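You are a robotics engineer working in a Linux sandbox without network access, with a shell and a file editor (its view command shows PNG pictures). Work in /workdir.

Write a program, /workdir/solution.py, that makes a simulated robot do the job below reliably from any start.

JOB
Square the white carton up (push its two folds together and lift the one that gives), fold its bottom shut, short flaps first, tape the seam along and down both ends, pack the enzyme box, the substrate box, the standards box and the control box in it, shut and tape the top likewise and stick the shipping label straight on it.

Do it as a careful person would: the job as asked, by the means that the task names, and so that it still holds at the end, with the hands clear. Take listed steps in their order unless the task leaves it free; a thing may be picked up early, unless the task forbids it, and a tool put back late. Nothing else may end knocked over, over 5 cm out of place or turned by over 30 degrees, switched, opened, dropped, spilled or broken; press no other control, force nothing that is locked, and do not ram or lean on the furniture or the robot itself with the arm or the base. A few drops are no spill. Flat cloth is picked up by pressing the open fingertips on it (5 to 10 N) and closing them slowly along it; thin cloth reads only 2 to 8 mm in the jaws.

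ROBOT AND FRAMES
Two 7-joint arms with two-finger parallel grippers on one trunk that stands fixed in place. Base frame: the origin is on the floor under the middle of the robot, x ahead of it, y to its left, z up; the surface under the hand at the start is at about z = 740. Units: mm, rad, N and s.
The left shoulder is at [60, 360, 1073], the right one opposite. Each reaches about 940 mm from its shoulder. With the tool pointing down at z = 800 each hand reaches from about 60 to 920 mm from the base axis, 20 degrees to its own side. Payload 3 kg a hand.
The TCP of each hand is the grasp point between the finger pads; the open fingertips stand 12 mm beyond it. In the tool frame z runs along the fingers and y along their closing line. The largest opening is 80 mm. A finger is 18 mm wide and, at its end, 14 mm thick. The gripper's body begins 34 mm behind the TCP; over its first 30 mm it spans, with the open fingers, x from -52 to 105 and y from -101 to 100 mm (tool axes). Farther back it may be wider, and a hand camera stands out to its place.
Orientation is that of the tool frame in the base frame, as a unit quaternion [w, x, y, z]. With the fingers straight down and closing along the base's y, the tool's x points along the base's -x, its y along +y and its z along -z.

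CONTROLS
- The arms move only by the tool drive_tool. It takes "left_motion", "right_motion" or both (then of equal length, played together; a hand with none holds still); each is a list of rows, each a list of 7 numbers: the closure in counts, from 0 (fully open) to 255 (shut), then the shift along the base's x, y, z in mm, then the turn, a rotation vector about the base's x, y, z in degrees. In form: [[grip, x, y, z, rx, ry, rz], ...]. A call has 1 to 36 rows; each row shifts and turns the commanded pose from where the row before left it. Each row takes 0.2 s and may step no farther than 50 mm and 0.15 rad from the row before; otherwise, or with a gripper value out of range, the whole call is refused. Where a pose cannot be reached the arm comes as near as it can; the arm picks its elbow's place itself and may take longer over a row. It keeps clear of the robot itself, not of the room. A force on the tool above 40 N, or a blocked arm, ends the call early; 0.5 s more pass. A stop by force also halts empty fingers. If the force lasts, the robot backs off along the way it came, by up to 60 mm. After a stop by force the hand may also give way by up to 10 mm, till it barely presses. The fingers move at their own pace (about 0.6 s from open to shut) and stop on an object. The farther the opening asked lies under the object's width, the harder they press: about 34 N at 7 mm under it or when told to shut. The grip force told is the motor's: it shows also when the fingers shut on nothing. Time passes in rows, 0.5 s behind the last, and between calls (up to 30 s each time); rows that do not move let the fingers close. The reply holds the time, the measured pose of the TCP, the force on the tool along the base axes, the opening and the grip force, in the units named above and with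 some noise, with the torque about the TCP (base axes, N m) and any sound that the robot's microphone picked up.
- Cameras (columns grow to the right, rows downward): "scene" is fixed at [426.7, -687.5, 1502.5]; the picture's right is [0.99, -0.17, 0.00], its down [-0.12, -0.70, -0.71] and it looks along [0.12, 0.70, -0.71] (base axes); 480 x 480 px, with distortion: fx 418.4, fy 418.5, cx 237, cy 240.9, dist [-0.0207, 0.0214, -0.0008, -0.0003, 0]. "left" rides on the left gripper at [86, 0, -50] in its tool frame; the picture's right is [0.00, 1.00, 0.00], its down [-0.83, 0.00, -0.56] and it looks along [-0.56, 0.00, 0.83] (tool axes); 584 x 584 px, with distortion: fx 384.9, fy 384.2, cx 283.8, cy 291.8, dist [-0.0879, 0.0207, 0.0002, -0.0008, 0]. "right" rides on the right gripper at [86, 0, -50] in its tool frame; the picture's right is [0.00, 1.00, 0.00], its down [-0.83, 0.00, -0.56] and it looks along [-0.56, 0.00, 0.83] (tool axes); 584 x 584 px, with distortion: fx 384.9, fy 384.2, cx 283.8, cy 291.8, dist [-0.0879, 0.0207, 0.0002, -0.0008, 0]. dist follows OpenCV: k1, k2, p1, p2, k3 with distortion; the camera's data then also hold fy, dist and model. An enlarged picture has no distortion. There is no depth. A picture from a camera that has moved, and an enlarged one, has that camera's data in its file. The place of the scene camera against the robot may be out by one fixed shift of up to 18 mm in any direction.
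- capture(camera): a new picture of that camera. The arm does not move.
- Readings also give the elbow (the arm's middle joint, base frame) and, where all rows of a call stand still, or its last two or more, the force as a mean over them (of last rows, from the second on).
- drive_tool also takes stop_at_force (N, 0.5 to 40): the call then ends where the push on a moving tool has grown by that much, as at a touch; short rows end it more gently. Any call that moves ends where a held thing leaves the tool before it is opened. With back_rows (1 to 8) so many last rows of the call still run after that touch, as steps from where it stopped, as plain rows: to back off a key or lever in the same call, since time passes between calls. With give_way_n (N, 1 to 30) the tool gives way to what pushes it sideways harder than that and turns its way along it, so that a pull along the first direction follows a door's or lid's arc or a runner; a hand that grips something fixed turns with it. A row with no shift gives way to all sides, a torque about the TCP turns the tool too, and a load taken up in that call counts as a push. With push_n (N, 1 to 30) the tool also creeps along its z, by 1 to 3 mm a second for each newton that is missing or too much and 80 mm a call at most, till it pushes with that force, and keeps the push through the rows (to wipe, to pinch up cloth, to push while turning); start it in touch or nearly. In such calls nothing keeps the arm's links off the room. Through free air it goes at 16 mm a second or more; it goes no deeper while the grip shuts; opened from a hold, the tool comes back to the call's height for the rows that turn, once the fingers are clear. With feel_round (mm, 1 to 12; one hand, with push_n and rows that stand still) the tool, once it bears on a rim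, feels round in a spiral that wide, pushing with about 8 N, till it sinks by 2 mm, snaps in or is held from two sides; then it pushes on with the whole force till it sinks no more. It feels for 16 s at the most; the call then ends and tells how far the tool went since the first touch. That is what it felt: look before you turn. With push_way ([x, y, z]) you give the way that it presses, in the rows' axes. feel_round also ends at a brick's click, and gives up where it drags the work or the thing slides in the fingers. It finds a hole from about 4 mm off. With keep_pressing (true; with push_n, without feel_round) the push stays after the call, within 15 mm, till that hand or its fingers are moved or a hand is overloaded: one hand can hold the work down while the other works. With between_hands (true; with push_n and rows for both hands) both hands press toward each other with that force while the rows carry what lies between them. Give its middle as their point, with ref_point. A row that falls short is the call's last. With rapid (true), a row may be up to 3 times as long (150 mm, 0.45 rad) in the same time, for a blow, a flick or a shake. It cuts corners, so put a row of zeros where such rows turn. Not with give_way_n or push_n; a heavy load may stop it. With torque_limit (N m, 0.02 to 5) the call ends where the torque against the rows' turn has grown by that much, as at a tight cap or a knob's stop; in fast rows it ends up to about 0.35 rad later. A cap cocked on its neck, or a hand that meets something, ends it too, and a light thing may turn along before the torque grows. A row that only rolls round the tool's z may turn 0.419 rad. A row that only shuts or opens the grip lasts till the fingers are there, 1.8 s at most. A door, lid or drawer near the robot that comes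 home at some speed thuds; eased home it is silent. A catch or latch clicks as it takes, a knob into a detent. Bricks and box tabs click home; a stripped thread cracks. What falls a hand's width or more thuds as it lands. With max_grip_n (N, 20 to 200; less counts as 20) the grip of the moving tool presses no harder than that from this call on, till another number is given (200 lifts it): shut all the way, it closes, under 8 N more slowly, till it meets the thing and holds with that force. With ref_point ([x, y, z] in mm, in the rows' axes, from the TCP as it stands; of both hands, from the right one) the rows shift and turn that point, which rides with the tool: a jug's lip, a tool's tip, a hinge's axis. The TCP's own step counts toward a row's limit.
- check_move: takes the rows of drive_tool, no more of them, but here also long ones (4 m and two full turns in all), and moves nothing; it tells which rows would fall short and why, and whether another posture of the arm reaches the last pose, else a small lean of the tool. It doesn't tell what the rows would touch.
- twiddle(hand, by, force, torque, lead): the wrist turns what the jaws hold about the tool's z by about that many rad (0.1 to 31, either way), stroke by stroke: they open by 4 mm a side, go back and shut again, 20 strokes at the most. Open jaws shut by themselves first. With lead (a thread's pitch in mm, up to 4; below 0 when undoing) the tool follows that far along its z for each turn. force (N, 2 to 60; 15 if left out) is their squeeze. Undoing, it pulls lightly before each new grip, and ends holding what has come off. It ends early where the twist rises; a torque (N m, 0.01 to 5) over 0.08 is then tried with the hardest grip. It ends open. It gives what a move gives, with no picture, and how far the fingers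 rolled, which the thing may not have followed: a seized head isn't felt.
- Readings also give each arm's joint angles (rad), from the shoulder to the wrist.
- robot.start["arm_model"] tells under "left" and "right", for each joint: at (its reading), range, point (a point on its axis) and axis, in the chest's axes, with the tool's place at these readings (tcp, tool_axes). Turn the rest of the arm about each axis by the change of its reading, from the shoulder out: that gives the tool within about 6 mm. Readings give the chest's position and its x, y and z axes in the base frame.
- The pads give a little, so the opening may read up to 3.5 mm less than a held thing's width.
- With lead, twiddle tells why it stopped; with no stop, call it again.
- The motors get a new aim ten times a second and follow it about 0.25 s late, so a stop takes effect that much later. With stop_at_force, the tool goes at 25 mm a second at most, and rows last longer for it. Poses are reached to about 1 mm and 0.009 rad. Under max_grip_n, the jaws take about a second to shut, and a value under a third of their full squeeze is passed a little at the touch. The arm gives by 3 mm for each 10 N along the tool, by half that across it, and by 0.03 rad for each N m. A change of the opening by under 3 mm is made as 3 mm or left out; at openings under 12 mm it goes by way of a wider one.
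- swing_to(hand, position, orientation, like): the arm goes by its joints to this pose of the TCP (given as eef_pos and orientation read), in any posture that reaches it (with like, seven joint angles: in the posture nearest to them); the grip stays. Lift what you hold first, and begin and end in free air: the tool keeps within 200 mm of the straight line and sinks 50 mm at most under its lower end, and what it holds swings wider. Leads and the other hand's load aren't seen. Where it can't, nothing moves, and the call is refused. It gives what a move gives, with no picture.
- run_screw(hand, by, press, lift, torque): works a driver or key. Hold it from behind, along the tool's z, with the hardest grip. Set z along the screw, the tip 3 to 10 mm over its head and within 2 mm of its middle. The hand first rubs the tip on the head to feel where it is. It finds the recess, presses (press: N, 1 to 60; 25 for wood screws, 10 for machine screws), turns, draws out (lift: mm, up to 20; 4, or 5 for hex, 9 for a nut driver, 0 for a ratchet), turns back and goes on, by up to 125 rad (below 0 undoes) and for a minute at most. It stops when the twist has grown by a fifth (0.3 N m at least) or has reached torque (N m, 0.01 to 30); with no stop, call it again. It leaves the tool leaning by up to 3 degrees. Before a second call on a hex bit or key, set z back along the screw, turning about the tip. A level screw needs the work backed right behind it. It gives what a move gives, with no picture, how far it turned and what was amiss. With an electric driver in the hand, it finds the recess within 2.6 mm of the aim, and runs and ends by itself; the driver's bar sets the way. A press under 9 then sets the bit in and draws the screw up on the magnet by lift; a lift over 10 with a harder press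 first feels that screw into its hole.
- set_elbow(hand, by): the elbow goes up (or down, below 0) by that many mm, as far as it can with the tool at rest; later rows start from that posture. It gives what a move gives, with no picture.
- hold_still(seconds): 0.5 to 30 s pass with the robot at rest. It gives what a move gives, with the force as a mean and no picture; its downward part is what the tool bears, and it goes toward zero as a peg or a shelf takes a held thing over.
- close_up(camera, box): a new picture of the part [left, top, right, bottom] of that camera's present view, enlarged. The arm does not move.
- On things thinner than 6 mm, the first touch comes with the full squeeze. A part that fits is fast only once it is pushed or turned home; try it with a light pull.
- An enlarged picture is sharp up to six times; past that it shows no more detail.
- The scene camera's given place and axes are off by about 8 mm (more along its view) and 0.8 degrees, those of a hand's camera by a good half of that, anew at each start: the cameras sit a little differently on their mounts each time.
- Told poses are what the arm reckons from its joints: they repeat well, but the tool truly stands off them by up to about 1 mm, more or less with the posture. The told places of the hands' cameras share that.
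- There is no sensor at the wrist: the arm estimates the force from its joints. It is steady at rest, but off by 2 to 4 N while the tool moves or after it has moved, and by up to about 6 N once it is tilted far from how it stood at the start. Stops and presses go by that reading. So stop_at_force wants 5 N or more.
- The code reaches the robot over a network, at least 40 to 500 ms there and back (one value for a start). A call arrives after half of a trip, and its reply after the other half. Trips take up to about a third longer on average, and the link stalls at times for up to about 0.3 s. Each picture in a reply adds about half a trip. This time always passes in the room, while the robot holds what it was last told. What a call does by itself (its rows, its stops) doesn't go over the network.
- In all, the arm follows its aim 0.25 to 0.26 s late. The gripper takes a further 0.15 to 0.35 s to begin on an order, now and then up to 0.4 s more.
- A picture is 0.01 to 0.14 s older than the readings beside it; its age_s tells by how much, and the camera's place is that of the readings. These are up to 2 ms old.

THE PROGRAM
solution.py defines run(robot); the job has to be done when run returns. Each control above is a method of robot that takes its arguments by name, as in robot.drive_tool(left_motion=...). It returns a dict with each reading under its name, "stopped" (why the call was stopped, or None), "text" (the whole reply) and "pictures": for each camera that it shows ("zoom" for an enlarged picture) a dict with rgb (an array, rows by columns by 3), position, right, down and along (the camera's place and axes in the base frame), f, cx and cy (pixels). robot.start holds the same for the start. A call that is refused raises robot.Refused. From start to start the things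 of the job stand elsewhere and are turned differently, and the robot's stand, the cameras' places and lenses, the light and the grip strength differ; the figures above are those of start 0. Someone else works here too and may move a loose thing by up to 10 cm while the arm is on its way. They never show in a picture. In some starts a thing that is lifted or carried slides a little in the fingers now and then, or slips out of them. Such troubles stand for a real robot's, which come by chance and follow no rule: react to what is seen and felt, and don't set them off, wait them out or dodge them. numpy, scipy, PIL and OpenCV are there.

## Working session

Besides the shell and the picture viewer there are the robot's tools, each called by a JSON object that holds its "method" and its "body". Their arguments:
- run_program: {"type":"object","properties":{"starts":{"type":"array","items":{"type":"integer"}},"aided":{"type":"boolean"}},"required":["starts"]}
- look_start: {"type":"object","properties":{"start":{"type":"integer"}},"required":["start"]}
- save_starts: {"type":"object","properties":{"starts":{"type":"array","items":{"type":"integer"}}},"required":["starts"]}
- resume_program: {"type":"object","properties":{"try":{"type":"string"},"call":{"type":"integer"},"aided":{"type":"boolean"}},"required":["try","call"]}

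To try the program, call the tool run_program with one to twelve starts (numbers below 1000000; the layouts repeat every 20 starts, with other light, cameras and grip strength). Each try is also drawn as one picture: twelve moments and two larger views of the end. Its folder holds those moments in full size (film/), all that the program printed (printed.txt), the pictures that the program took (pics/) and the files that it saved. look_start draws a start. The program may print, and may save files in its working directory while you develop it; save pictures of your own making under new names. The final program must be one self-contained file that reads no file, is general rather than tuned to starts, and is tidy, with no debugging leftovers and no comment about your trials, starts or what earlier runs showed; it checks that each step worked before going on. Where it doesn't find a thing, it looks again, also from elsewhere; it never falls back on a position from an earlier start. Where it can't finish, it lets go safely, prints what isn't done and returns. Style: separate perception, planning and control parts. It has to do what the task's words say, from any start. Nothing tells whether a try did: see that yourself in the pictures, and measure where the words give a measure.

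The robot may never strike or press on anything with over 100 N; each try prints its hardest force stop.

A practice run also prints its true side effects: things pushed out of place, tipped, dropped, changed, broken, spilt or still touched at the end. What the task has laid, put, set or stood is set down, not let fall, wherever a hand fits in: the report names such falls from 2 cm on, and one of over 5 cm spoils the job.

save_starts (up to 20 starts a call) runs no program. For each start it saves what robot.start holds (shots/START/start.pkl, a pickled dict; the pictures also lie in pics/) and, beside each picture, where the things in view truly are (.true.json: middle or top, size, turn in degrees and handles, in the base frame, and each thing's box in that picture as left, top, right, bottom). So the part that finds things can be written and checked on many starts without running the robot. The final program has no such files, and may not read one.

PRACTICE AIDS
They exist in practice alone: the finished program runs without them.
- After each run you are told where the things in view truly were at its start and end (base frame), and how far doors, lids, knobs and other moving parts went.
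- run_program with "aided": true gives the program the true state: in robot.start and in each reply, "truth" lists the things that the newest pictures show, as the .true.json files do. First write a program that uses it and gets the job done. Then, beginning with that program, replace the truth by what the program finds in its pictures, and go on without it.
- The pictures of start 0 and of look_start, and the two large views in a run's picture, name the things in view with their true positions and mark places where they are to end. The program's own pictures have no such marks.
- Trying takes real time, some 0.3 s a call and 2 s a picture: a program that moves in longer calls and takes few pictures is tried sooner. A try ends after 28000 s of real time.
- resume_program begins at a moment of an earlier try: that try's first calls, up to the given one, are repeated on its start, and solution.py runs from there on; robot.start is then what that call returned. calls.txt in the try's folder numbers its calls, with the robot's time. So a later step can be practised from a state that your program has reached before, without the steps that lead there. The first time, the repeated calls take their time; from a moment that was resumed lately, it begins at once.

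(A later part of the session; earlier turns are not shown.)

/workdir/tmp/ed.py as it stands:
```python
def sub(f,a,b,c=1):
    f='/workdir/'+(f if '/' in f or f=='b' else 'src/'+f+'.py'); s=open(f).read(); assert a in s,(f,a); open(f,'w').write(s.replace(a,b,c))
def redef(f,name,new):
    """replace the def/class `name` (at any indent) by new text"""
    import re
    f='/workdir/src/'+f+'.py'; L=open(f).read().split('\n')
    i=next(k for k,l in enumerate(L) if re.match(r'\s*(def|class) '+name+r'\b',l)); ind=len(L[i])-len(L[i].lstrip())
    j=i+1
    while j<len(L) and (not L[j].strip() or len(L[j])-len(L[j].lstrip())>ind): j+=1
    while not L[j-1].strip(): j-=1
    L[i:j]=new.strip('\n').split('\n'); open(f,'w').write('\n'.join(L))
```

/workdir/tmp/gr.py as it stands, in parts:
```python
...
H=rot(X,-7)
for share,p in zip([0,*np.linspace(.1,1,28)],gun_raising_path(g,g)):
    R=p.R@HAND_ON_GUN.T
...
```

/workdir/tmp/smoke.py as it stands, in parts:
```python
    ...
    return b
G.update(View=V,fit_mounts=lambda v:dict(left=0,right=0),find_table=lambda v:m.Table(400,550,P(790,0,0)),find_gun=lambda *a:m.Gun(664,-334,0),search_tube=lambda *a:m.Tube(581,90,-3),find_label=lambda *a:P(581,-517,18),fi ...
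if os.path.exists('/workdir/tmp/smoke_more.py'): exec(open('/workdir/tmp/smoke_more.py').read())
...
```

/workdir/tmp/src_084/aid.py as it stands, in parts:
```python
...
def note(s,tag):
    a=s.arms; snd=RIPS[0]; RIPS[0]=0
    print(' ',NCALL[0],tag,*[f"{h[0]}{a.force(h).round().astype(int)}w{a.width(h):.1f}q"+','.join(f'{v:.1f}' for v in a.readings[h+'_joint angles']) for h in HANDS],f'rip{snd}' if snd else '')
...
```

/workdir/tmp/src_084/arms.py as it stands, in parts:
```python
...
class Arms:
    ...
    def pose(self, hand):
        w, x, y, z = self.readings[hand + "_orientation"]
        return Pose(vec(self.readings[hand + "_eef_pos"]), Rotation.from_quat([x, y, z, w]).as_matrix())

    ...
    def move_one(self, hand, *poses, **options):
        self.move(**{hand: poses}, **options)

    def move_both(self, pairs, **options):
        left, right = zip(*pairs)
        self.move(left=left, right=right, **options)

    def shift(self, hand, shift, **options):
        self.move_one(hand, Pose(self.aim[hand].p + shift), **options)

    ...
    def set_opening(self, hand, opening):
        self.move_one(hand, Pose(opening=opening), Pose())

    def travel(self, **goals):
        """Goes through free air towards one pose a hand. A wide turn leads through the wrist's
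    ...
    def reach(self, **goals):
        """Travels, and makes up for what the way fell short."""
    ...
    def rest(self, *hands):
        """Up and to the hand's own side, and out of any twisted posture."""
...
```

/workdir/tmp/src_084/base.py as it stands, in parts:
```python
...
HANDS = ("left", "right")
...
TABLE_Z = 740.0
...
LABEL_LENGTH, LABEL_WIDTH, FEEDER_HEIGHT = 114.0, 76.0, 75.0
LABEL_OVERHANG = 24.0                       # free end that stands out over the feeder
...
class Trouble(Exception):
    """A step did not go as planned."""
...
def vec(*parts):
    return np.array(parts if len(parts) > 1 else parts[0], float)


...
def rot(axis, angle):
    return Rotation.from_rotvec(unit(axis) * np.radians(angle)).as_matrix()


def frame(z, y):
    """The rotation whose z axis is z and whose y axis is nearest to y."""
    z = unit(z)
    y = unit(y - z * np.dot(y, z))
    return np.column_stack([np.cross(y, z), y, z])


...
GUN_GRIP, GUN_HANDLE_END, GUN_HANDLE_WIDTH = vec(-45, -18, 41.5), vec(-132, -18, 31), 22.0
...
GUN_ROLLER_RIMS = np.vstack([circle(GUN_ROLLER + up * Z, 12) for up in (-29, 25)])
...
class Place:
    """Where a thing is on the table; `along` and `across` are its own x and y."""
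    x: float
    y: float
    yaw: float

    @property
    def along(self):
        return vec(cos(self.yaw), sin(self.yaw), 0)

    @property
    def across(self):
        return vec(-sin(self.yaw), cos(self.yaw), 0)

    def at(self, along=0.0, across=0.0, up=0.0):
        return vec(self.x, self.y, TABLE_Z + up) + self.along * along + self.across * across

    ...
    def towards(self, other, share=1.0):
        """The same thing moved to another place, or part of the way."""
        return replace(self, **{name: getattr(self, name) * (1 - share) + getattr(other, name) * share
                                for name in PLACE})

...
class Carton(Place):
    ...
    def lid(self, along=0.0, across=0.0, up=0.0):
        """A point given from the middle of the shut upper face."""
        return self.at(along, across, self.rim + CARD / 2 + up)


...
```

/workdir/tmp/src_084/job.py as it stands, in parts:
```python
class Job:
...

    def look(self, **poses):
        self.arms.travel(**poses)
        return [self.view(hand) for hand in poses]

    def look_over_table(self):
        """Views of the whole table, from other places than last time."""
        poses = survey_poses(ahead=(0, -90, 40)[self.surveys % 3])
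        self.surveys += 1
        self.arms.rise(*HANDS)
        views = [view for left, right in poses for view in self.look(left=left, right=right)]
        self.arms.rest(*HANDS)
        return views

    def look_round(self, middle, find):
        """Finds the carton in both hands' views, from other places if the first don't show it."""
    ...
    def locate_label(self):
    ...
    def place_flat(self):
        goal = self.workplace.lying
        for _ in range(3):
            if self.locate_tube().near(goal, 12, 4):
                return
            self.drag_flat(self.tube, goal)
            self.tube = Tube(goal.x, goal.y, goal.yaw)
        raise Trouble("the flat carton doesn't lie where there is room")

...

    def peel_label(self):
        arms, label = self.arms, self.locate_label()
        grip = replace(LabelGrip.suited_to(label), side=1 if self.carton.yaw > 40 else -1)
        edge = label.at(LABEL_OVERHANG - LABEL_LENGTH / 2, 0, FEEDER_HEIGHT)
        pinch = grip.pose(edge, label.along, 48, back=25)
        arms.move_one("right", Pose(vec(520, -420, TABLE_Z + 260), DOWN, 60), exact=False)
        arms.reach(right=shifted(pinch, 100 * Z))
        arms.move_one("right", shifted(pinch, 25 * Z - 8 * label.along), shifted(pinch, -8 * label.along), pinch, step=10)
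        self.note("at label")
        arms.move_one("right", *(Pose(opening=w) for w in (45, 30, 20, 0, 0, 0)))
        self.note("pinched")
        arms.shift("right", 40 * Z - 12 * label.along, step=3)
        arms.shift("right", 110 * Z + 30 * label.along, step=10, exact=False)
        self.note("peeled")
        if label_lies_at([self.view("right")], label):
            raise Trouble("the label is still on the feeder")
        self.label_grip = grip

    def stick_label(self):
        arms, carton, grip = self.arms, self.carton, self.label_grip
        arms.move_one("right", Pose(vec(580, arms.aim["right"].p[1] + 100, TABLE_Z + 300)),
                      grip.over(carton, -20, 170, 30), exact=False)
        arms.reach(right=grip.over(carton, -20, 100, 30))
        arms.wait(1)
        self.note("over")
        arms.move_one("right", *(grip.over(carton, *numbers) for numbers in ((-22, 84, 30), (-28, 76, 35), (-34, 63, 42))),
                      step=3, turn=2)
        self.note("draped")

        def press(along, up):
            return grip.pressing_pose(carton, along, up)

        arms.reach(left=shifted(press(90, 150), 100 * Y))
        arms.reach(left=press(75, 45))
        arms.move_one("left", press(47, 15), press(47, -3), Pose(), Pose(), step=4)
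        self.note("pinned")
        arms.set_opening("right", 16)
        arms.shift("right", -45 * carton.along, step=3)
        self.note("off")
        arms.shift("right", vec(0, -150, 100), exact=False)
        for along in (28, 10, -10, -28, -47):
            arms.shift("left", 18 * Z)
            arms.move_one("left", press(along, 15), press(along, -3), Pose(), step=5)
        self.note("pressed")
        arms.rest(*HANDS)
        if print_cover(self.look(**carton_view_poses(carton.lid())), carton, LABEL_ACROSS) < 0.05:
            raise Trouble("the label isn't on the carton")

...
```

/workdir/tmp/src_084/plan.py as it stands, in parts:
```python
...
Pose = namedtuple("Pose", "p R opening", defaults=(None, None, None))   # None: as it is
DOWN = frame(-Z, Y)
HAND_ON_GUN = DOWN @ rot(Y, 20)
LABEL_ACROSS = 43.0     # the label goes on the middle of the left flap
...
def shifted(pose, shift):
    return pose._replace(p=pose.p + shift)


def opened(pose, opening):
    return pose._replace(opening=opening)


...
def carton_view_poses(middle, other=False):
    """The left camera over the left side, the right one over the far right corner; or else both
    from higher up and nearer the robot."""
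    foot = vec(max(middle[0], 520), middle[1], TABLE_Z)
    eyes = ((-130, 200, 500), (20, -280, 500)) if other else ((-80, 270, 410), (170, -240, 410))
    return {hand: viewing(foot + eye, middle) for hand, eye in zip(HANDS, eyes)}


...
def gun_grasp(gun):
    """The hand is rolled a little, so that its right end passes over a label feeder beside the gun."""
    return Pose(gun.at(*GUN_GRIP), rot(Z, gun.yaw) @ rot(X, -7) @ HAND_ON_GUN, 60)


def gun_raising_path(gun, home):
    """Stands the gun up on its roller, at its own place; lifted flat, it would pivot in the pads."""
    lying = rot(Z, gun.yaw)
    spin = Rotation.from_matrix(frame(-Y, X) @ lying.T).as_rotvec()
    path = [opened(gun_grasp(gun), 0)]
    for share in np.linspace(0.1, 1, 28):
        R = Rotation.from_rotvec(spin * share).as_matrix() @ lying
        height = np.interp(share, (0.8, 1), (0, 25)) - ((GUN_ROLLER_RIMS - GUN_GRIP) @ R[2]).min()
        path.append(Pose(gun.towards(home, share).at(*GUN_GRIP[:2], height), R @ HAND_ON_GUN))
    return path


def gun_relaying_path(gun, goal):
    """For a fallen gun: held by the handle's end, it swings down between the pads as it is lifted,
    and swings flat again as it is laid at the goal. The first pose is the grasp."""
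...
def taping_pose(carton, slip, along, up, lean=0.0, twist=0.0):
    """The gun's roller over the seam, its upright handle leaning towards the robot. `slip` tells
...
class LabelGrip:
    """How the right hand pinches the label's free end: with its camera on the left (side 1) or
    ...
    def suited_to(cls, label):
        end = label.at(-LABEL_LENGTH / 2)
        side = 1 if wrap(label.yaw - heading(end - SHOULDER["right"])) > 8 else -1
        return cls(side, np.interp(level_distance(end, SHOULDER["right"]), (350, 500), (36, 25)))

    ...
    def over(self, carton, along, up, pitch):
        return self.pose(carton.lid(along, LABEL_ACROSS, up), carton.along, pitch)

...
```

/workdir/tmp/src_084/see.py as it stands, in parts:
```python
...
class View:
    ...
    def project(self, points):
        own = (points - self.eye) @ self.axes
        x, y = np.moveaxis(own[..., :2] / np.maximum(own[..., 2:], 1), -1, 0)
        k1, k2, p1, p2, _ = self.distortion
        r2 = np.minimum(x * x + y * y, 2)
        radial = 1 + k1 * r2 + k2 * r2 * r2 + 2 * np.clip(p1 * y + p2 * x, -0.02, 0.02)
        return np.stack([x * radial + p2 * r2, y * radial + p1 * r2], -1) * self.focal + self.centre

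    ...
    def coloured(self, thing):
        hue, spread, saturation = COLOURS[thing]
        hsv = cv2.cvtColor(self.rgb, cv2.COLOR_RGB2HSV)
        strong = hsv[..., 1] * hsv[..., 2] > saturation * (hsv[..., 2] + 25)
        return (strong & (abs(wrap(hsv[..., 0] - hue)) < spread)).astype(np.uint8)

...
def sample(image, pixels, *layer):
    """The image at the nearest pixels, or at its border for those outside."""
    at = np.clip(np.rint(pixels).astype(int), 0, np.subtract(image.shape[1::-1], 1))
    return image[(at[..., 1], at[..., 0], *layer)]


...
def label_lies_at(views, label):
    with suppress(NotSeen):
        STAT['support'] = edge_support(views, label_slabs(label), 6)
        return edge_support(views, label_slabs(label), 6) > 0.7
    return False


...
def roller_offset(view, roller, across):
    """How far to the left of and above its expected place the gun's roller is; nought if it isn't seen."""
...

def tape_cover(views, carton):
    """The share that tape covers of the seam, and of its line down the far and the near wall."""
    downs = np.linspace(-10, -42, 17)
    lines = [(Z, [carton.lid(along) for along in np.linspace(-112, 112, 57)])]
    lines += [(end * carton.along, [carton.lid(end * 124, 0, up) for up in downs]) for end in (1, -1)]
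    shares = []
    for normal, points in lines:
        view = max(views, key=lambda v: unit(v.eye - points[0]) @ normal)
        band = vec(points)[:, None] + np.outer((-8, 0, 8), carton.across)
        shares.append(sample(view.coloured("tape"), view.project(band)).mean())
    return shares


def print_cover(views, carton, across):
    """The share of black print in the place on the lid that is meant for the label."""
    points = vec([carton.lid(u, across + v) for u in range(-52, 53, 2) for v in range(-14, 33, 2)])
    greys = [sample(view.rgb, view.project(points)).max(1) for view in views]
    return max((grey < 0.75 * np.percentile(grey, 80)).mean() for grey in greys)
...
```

```bash
cd /workdir && cat > tmp/e.py <<'EOF'
import sys; sys.path.insert(0,'tmp')
from ed import *
redef('plan','gun_raising_path','''
def gun_raising_path(gun, home):
    """Stands the gun up on its roller, at its own place; lifted flat, it would pivot in the pads.
    The hand goes to the left as far as the roller would swing out to the right."""
    lying = rot(Z, gun.yaw)
    spin = Rotation.from_matrix(frame(-Y, X) @ lying.T).as_rotvec()
    path = [opened(gun_grasp(gun), 0)]
    for share in np.linspace(0.1, 1, 28):
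        R = Rotation.from_rotvec(spin * share).as_matrix() @ lying
        _, rightmost, lowest = ((GUN_ROLLER_RIMS - GUN_GRIP) @ R.T @ lying).min(0)
        grip = GUN_GRIP[0], max(GUN_GRIP[1], -70 - rightmost), np.interp(share, (0.8, 1), (0, 25)) - lowest
        path.append(Pose(gun.towards(home, share).at(*grip), R @ HAND_ON_GUN))
    return path
''')
redef('see','tape_cover','''
def tape_cover(views, carton):
    """The share that tape covers of the seam, and of its line down the far and the near wall.
    Glare may hide its colour in one view, so any view that faces it counts."""
    downs = np.linspace(-10, -42, 17)
    lines = [(Z, [carton.lid(along) for along in np.linspace(-112, 112, 57)])]
    lines += [(end * carton.along, [carton.lid(end * 124, 0, up) for up in downs]) for end in (1, -1)]
    shares = []
    for normal, points in lines:
        band = vec(points)[:, None] + np.outer((-8, 0, 8), carton.across)
        shares.append(np.any([sample(view.coloured("tape"), view.project(band))
                              for view in views if (view.eye - points[0]) @ normal > 0], axis=0).mean())
    return shares
''')
sub('job','''        for _ in range(3):
            arms.reach(right=taping_pose(carton, self.gun_slip, *self.station))
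            offset = roller_offset(self.view("left"), carton.lid(155, 0, 24), carton.across)
            if abs(offset).max() < 4:
                return
''','''        for tolerance in (4, 4, 6, 8):
            arms.reach(right=taping_pose(carton, self.gun_slip, *self.station))
            offset = roller_offset(self.view("left"), carton.lid(155, 0, 24), carton.across)
            if abs(offset).max() < tolerance:
                return
''')
redef('job','peel_label','''
    def pinch_label(self):
        """The label's end sticks to the pad that bends it up, so the hand backs off as it closes."""
        arms, label = self.arms, self.locate_label()
        grip = replace(LabelGrip.suited_to(label), side=1 if self.carton.yaw > 40 else -1)
        start, *closing = grip.pinching_path(label)
        arms.move_one("right", Pose(vec(520, -420, TABLE_Z + 260), DOWN, start.opening), exact=False)
        arms.reach(right=shifted(start, 100 * Z))
        arms.move_one("right", shifted(start, 25 * Z - 8 * label.along), shifted(start, -8 * label.along), start, step=10)
        self.note("at label")
        self.label_grip = grip
        with suppress(Trouble):
            arms.move_one("right", *(pose for pose in closing for _ in range(2)))
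        self.note("closing")
        arms.set_opening("right", 0)
        self.note("pinched")

    def peel_label(self):
        arms = self.arms
        if not self.label_grip:
            self.pinch_label()
            arms.shift("right", 35 * Z - 8 * self.label.along, step=3)
            arms.shift("right", 110 * Z + 30 * self.label.along, step=10, exact=False)
            self.note("peeled")
        else:
            arms.travel(right=shifted(self.label_grip.pinching_path(self.label)[-1], 145 * Z + 22 * self.label.along))
        if label_lies_at([self.view("right")], self.label):
            self.label_grip = None
            raise Trouble("the label is still on the feeder")
''')
sub('plan','''    @property
    def carton_yaw(self):''','''    def pinching_path(self, label):
        edge = label.at(LABEL_OVERHANG - LABEL_LENGTH / 2, 0, FEEDER_HEIGHT)
        stations = zip((22, 22, 23, 24.7, 26.5, 27.8, 29, 30), (60, 42, 34, 30, 25, 20, 14, 0))
        return [opened(self.pose(edge, label.along, 48, back), opening) for back, opening in stations]

    @property
    def carton_yaw(self):''')
sub('job','''        arms.move_one("left", press(47, 15), press(47, -3), Pose(), Pose(), step=4)
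        self.note("pinned")
        arms.set_opening("right", 16)
''','''        arms.move_one("left", press(47, 15), press(47, 4), step=4)
        arms.move_both([(press(47, -3), grip.over(carton, -31, 58, 42))] * 3, step=3)
        self.note("pinned")
        with suppress(Trouble):
            arms.set_opening("right", 16)
''')
EOF
python3 tmp/e.py && ./b from 084_start34 peel && python3 tmp/smoke.py; cat tmp/smoke.py | head -30
```

```text
resume 084_start34 654
smoke ok 552
"""runs solution.py on an ideal fake robot with stubbed perception (catches name/shape errors)"""
import os,sys,builtins,dis,types; os.makedirs('/tmp/smoke',exist_ok=True); os.chdir('/tmp/smoke')
G={'__name__':'sol'}; import types as _t; m=_t.ModuleType('sol'); sys.modules['sol']=m; G=vars(m); code=compile(open('/workdir/solution.py').read(),'/workdir/solution.py','exec'); exec(code,G)
def walk(c):
    for i in dis.get_instructions(c):
        if i.opname=='LOAD_GLOBAL' and i.argval not in G and not hasattr(builtins,i.argval): print('UNDEFINED',i.argval,c.co_name)
    for k in c.co_consts:
        if isinstance(k,types.CodeType): walk(k)
walk(code); G['FROM']=None; G['UPTO']=None
import numpy as np,inspect
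from scipy.spatial.transform import Rotation as Ro
P=m.Place
class Robot:
    class Refused(Exception): pass
    def __init__(s): s.p={'left':np.array([500.,400,1030]),'right':np.array([400.,-40,1050])}; s.R={h:m.DOWN for h in s.p}; s.w={h:80 for h in s.p}; s.n=0; s.start=s.rep()
    def rep(s):
        s.n+=1; r={'time':0,'stopped':None,'heard':'rip rip snap','pictures':{c:None for c in('left','right','scene')}}
        for h in s.p: x,y,z,w=Ro.from_matrix(s.R[h]).as_quat(); r|={h+'_eef_pos':s.p[h].copy(),h+'_orientation':[w,x,y,z],h+'_grip_width':s.w[h],h+'_gripper_force':30,h+'_ft_force':[-s.n,0,s.n],h+'_torque':[0,0,0],h+'_joint angles':[0,0,0,2.2,0,1,0]}
        return r
    def drive_tool(s,**k):
        for h in s.p:
            for row in k.get(h+'_motion',[]):
                assert np.linalg.norm(row[1:4])<=50 and np.linalg.norm(row[4:])<=8.59 and len(k[h+'_motion'])<=36
                s.p[h]=s.p[h]+row[1:4]; s.R[h]=Ro.from_rotvec(row[4:],degrees=True).as_matrix()@s.R[h]; w=80*(1-row[0]/255); F={f.function:f.frame.f_locals for f in inspect.stack(0)} if w==0 else {}
                s.w[h]=w if w else F['holding_box']['self'].boxes[F['holding_box']['name']].size[1]-1 if 'holding_box' in F else 22 if 'take_gun' in F else 3 if 'pinching_flap' in F else s.w[h]
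        return s.rep()
    def swing_to(s,hand,position,orientation,**k): s.p[hand]=np.array(position); s.R[hand]=Ro.from_quat(np.roll(orientation,-1)).as_matrix(); return s.rep()
    def __getattr__(s,n): return lambda **k:s.rep()
class V:
    def __init__(s,*a): pass
```

```bash
cd /workdir && cat > tmp/e.py <<'EOF'
import sys; sys.path.insert(0,'tmp')
from ed import *
sub('job','''    def look(self, **poses):
        self.arms.travel(**poses)''','''    def look(self, **poses):
        if self.label_grip:
            del poses["right"]
        self.arms.travel(**poses)''')
sub('job','''        arms.move_one("left", press(47, 15), press(47, 4), step=4)
        arms.move_both([(press(47, -3), grip.over(carton, -31, 58, 42))] * 3, step=3)
        self.note("pinned")
        with suppress(Trouble):
            arms.set_opening("right", 16)
''','''        arms.move_one("left", press(47, 15), press(47, 4), step=4)
        # From here on the label sticks to the carton, so it has to be let go even after a stop.
        with suppress(Trouble):
            arms.move_both([(press(47, -3), grip.over(carton, -31, 58, 42))] * 3, step=3)
        self.note("pinned")
        with suppress(Trouble):
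            arms.set_opening("right", 16)
''')
sub('job','''        arms.rest(*HANDS)
        if print_cover(self.look(**carton_view_poses(carton.lid())), carton, LABEL_ACROSS) < 0.05:
''','''        arms.rest(*HANDS)
        arms.travel(**carton_view_poses(carton.lid()))
        if print_cover([self.view(hand) for hand in HANDS], carton, LABEL_ACROSS) < 0.05:
''')
EOF
python3 tmp/e.py && ./b from 084_start34 peel && python3 tmp/smoke.py
```

```text
resume 084_start34 654
smoke ok 552
```

{"method": "resume_program", "body": {"try": "084_start34", "call": 654, "aided": true}}

```text
start 34: the program ran to its end; ended at 1531 s after 45 calls; force stops 0; side effects: none; picture: runs/085_start34/film.png
truly, at the start (base frame, mm): white carton middle [550.0, 170.0, 742.0], turned -90.0 degrees; enzyme box middle [482.0, 365.0, 758.0], turned 105.0 degrees; white carton inside top [505.0, 170.0, 828.0], turned -90.0 degrees; substrate box middle [726.0, 345.0, 759.0], turned -146.0 degrees; standards box middle [548.0, 518.0, 757.0], turned -81.0 degrees; control box middle [696.0, 509.0, 756.0], turned 125.0 degrees; shipping label middle [575.0, -370.0, 815.0], turned -90.0 degrees; white carton back top flap middle [644.0, 0.0, 752.0], turned to 0.0 degrees (shut 90.0, open 0.0); white carton back wall middle [550.0, 0.0, 752.0], turned to 178.0 degrees (shut 90.0, open 0.0); white carton right top flap middle [640.0, -35.0, 745.0], turned to -0.0 degrees (shut 90.0, open 0.0); white carton right wall middle [550.0, -35.0, 745.0], turned to 2.0 degrees (shut 90.0, open 0.0); blue tape gun middle [559.0, -215.0, 769.0], turned 0.0 degrees; white carton back bottom flap middle [456.0, 0.0, 752.0], turned to 0.0 degrees (shut 90.0, open 0.0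); white carton right bottom flap middle [460.0, -35.0, 745.0], turned to -0.0 degrees (shut 90.0, open 0.0); white carton left bottom flap middle [460.0, 205.0, 749.0], turned to 0.0 degrees (shut 90.0, open 0.0); white carton left wall middle [550.0, 205.0, 749.0], turned to 2.0 degrees (shut 90.0, open 0.0)
truly, at the end (base frame, mm): white carton middle [520.0, 154.0, 792.0], turned -2.0 degrees; shipping label middle [528.0, 112.0, 845.0], turned -91.0 degrees; label feeder middle [601.0, -370.0, 777.0], turned -90.0 degrees; blue tape gun middle [560.0, -222.0, 769.0], turned -1.0 degrees; white carton front top flap middle [519.0, 111.0, 843.0], turned to 90.3 degrees (shut 90.0, open 0.0); white carton left top flap middle [442.0, 72.0, 839.0], turned to 90.0 degrees (shut 90.0, open 0.0)
truly, parts that move: white carton back top flap turns from 90 (shut) to 0 (open) degrees: 0 at the start, -86 to 90.3 on the way, 90.1 at the end; white carton back wall turns from 90 (shut) to 0 (open) degrees: 178 at the start, 45 to 178 on the way, 92.2 at the end; white carton right top flap turns from 90 (shut) to 0 (open) degrees: -0 at the start, -0.3 to 150.2 on the way, 90 at the end; white carton right wall turns from 90 (shut) to 0 (open) degrees: 2 at the start, 2 to 135 on the way, 87.8 at the end; white carton back bottom flap turns from 90 (shut) to 0 (open) degrees: 0 at the start, -86.6 to 90.3 on the way, 90 at the end; white carton right bottom flap turns from 90 (shut) to 0 (open) degrees: -0 at the start, -0 to 150 on the way, 89.7 at the end; white carton left bottom flap turns from 90 (shut) to 0 (open) degrees: 0 at the start, 0 to 152.8 on the way, 89.7 at the end; white carton left wall turns from 90 (shut) to 0 (open) degrees: 2 at the start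, 2 to 135 on the way, 87.8 at the end
label [  6.3  44.3 105. ] 0.4 [844.0, 845.0]
```

```bash
cd /workdir && cut -c1-190 runs/085_start34/log.txt; ./b && python3 tmp/smoke.py
```

```text
peel 655 1435.7
  659 label  574.6 -370.9 -0.1  s0.80  
  662 at label l[2 0 0]w80.0q0.2,-0.4,-0.3,2.4,-0.1,1.1,-0.1 r[-1  2  2]w60.0q-0.5,0.3,0.5,2.6,-2.1,0.8,0.6 
  663 closing l[ 2 -2  0]w80.0q0.2,-0.4,-0.3,2.4,-0.1,1.1,-0.1 r[ 6 -1 12]w1.2q-0.5,0.2,0.5,2.6,-2.1,0.7,0.6 
  664 pinched l[ 2 -2  0]w80.0q0.2,-0.4,-0.3,2.4,-0.1,1.1,-0.1 r[ 6 -1 11]w1.2q-0.5,0.2,0.5,2.6,-2.1,0.7,0.6 
  666 peeled l[ 1  0 -1]w80.0q0.2,-0.4,-0.3,2.4,-0.1,1.1,-0.1 r[1 0 0]w0.2q-0.5,-0.2,0.5,2.6,-1.6,0.4,0.1 
  label_lies_at 667 False s0.00 0
label 668 1464.4
  671 over l[1 1 0]w80.0q0.2,-0.4,-0.3,2.4,-0.1,1.1,-0.1 r[ 2 -1  4]w0.2q0.4,0.7,0.8,1.8,-1.6,1.7,0.5 
  672 draped l[2 0 1]w80.0q0.2,-0.4,-0.3,2.4,-0.1,1.1,-0.1 r[1 1 2]w0.2q0.4,0.8,0.8,1.7,-1.4,1.6,0.4 
  676 pinned l[-5 -2 13]w10.4q0.4,0.5,-0.0,2.0,0.5,1.0,-2.4 r[-1  1  4]w0.2q0.4,0.8,0.8,1.7,-1.5,1.6,0.4 
  678 off l[-5 -2 12]w10.2q0.4,0.5,-0.0,2.0,0.5,1.0,-2.4 r[1 0 3]w16.4q0.4,0.8,0.9,1.8,-1.4,1.6,0.5 
  689 pressed l[-3  0 16]w10.0q0.4,0.3,0.0,2.3,0.5,0.8,-2.4 r[0 1 3]w16.4q-0.1,0.1,1.1,2.3,-1.1,1.2,0.3 
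  print_cover 694 0.17
label [  6.3  44.3 105. ] 0.4 [844.0, 845.0]
smoke ok 552
```

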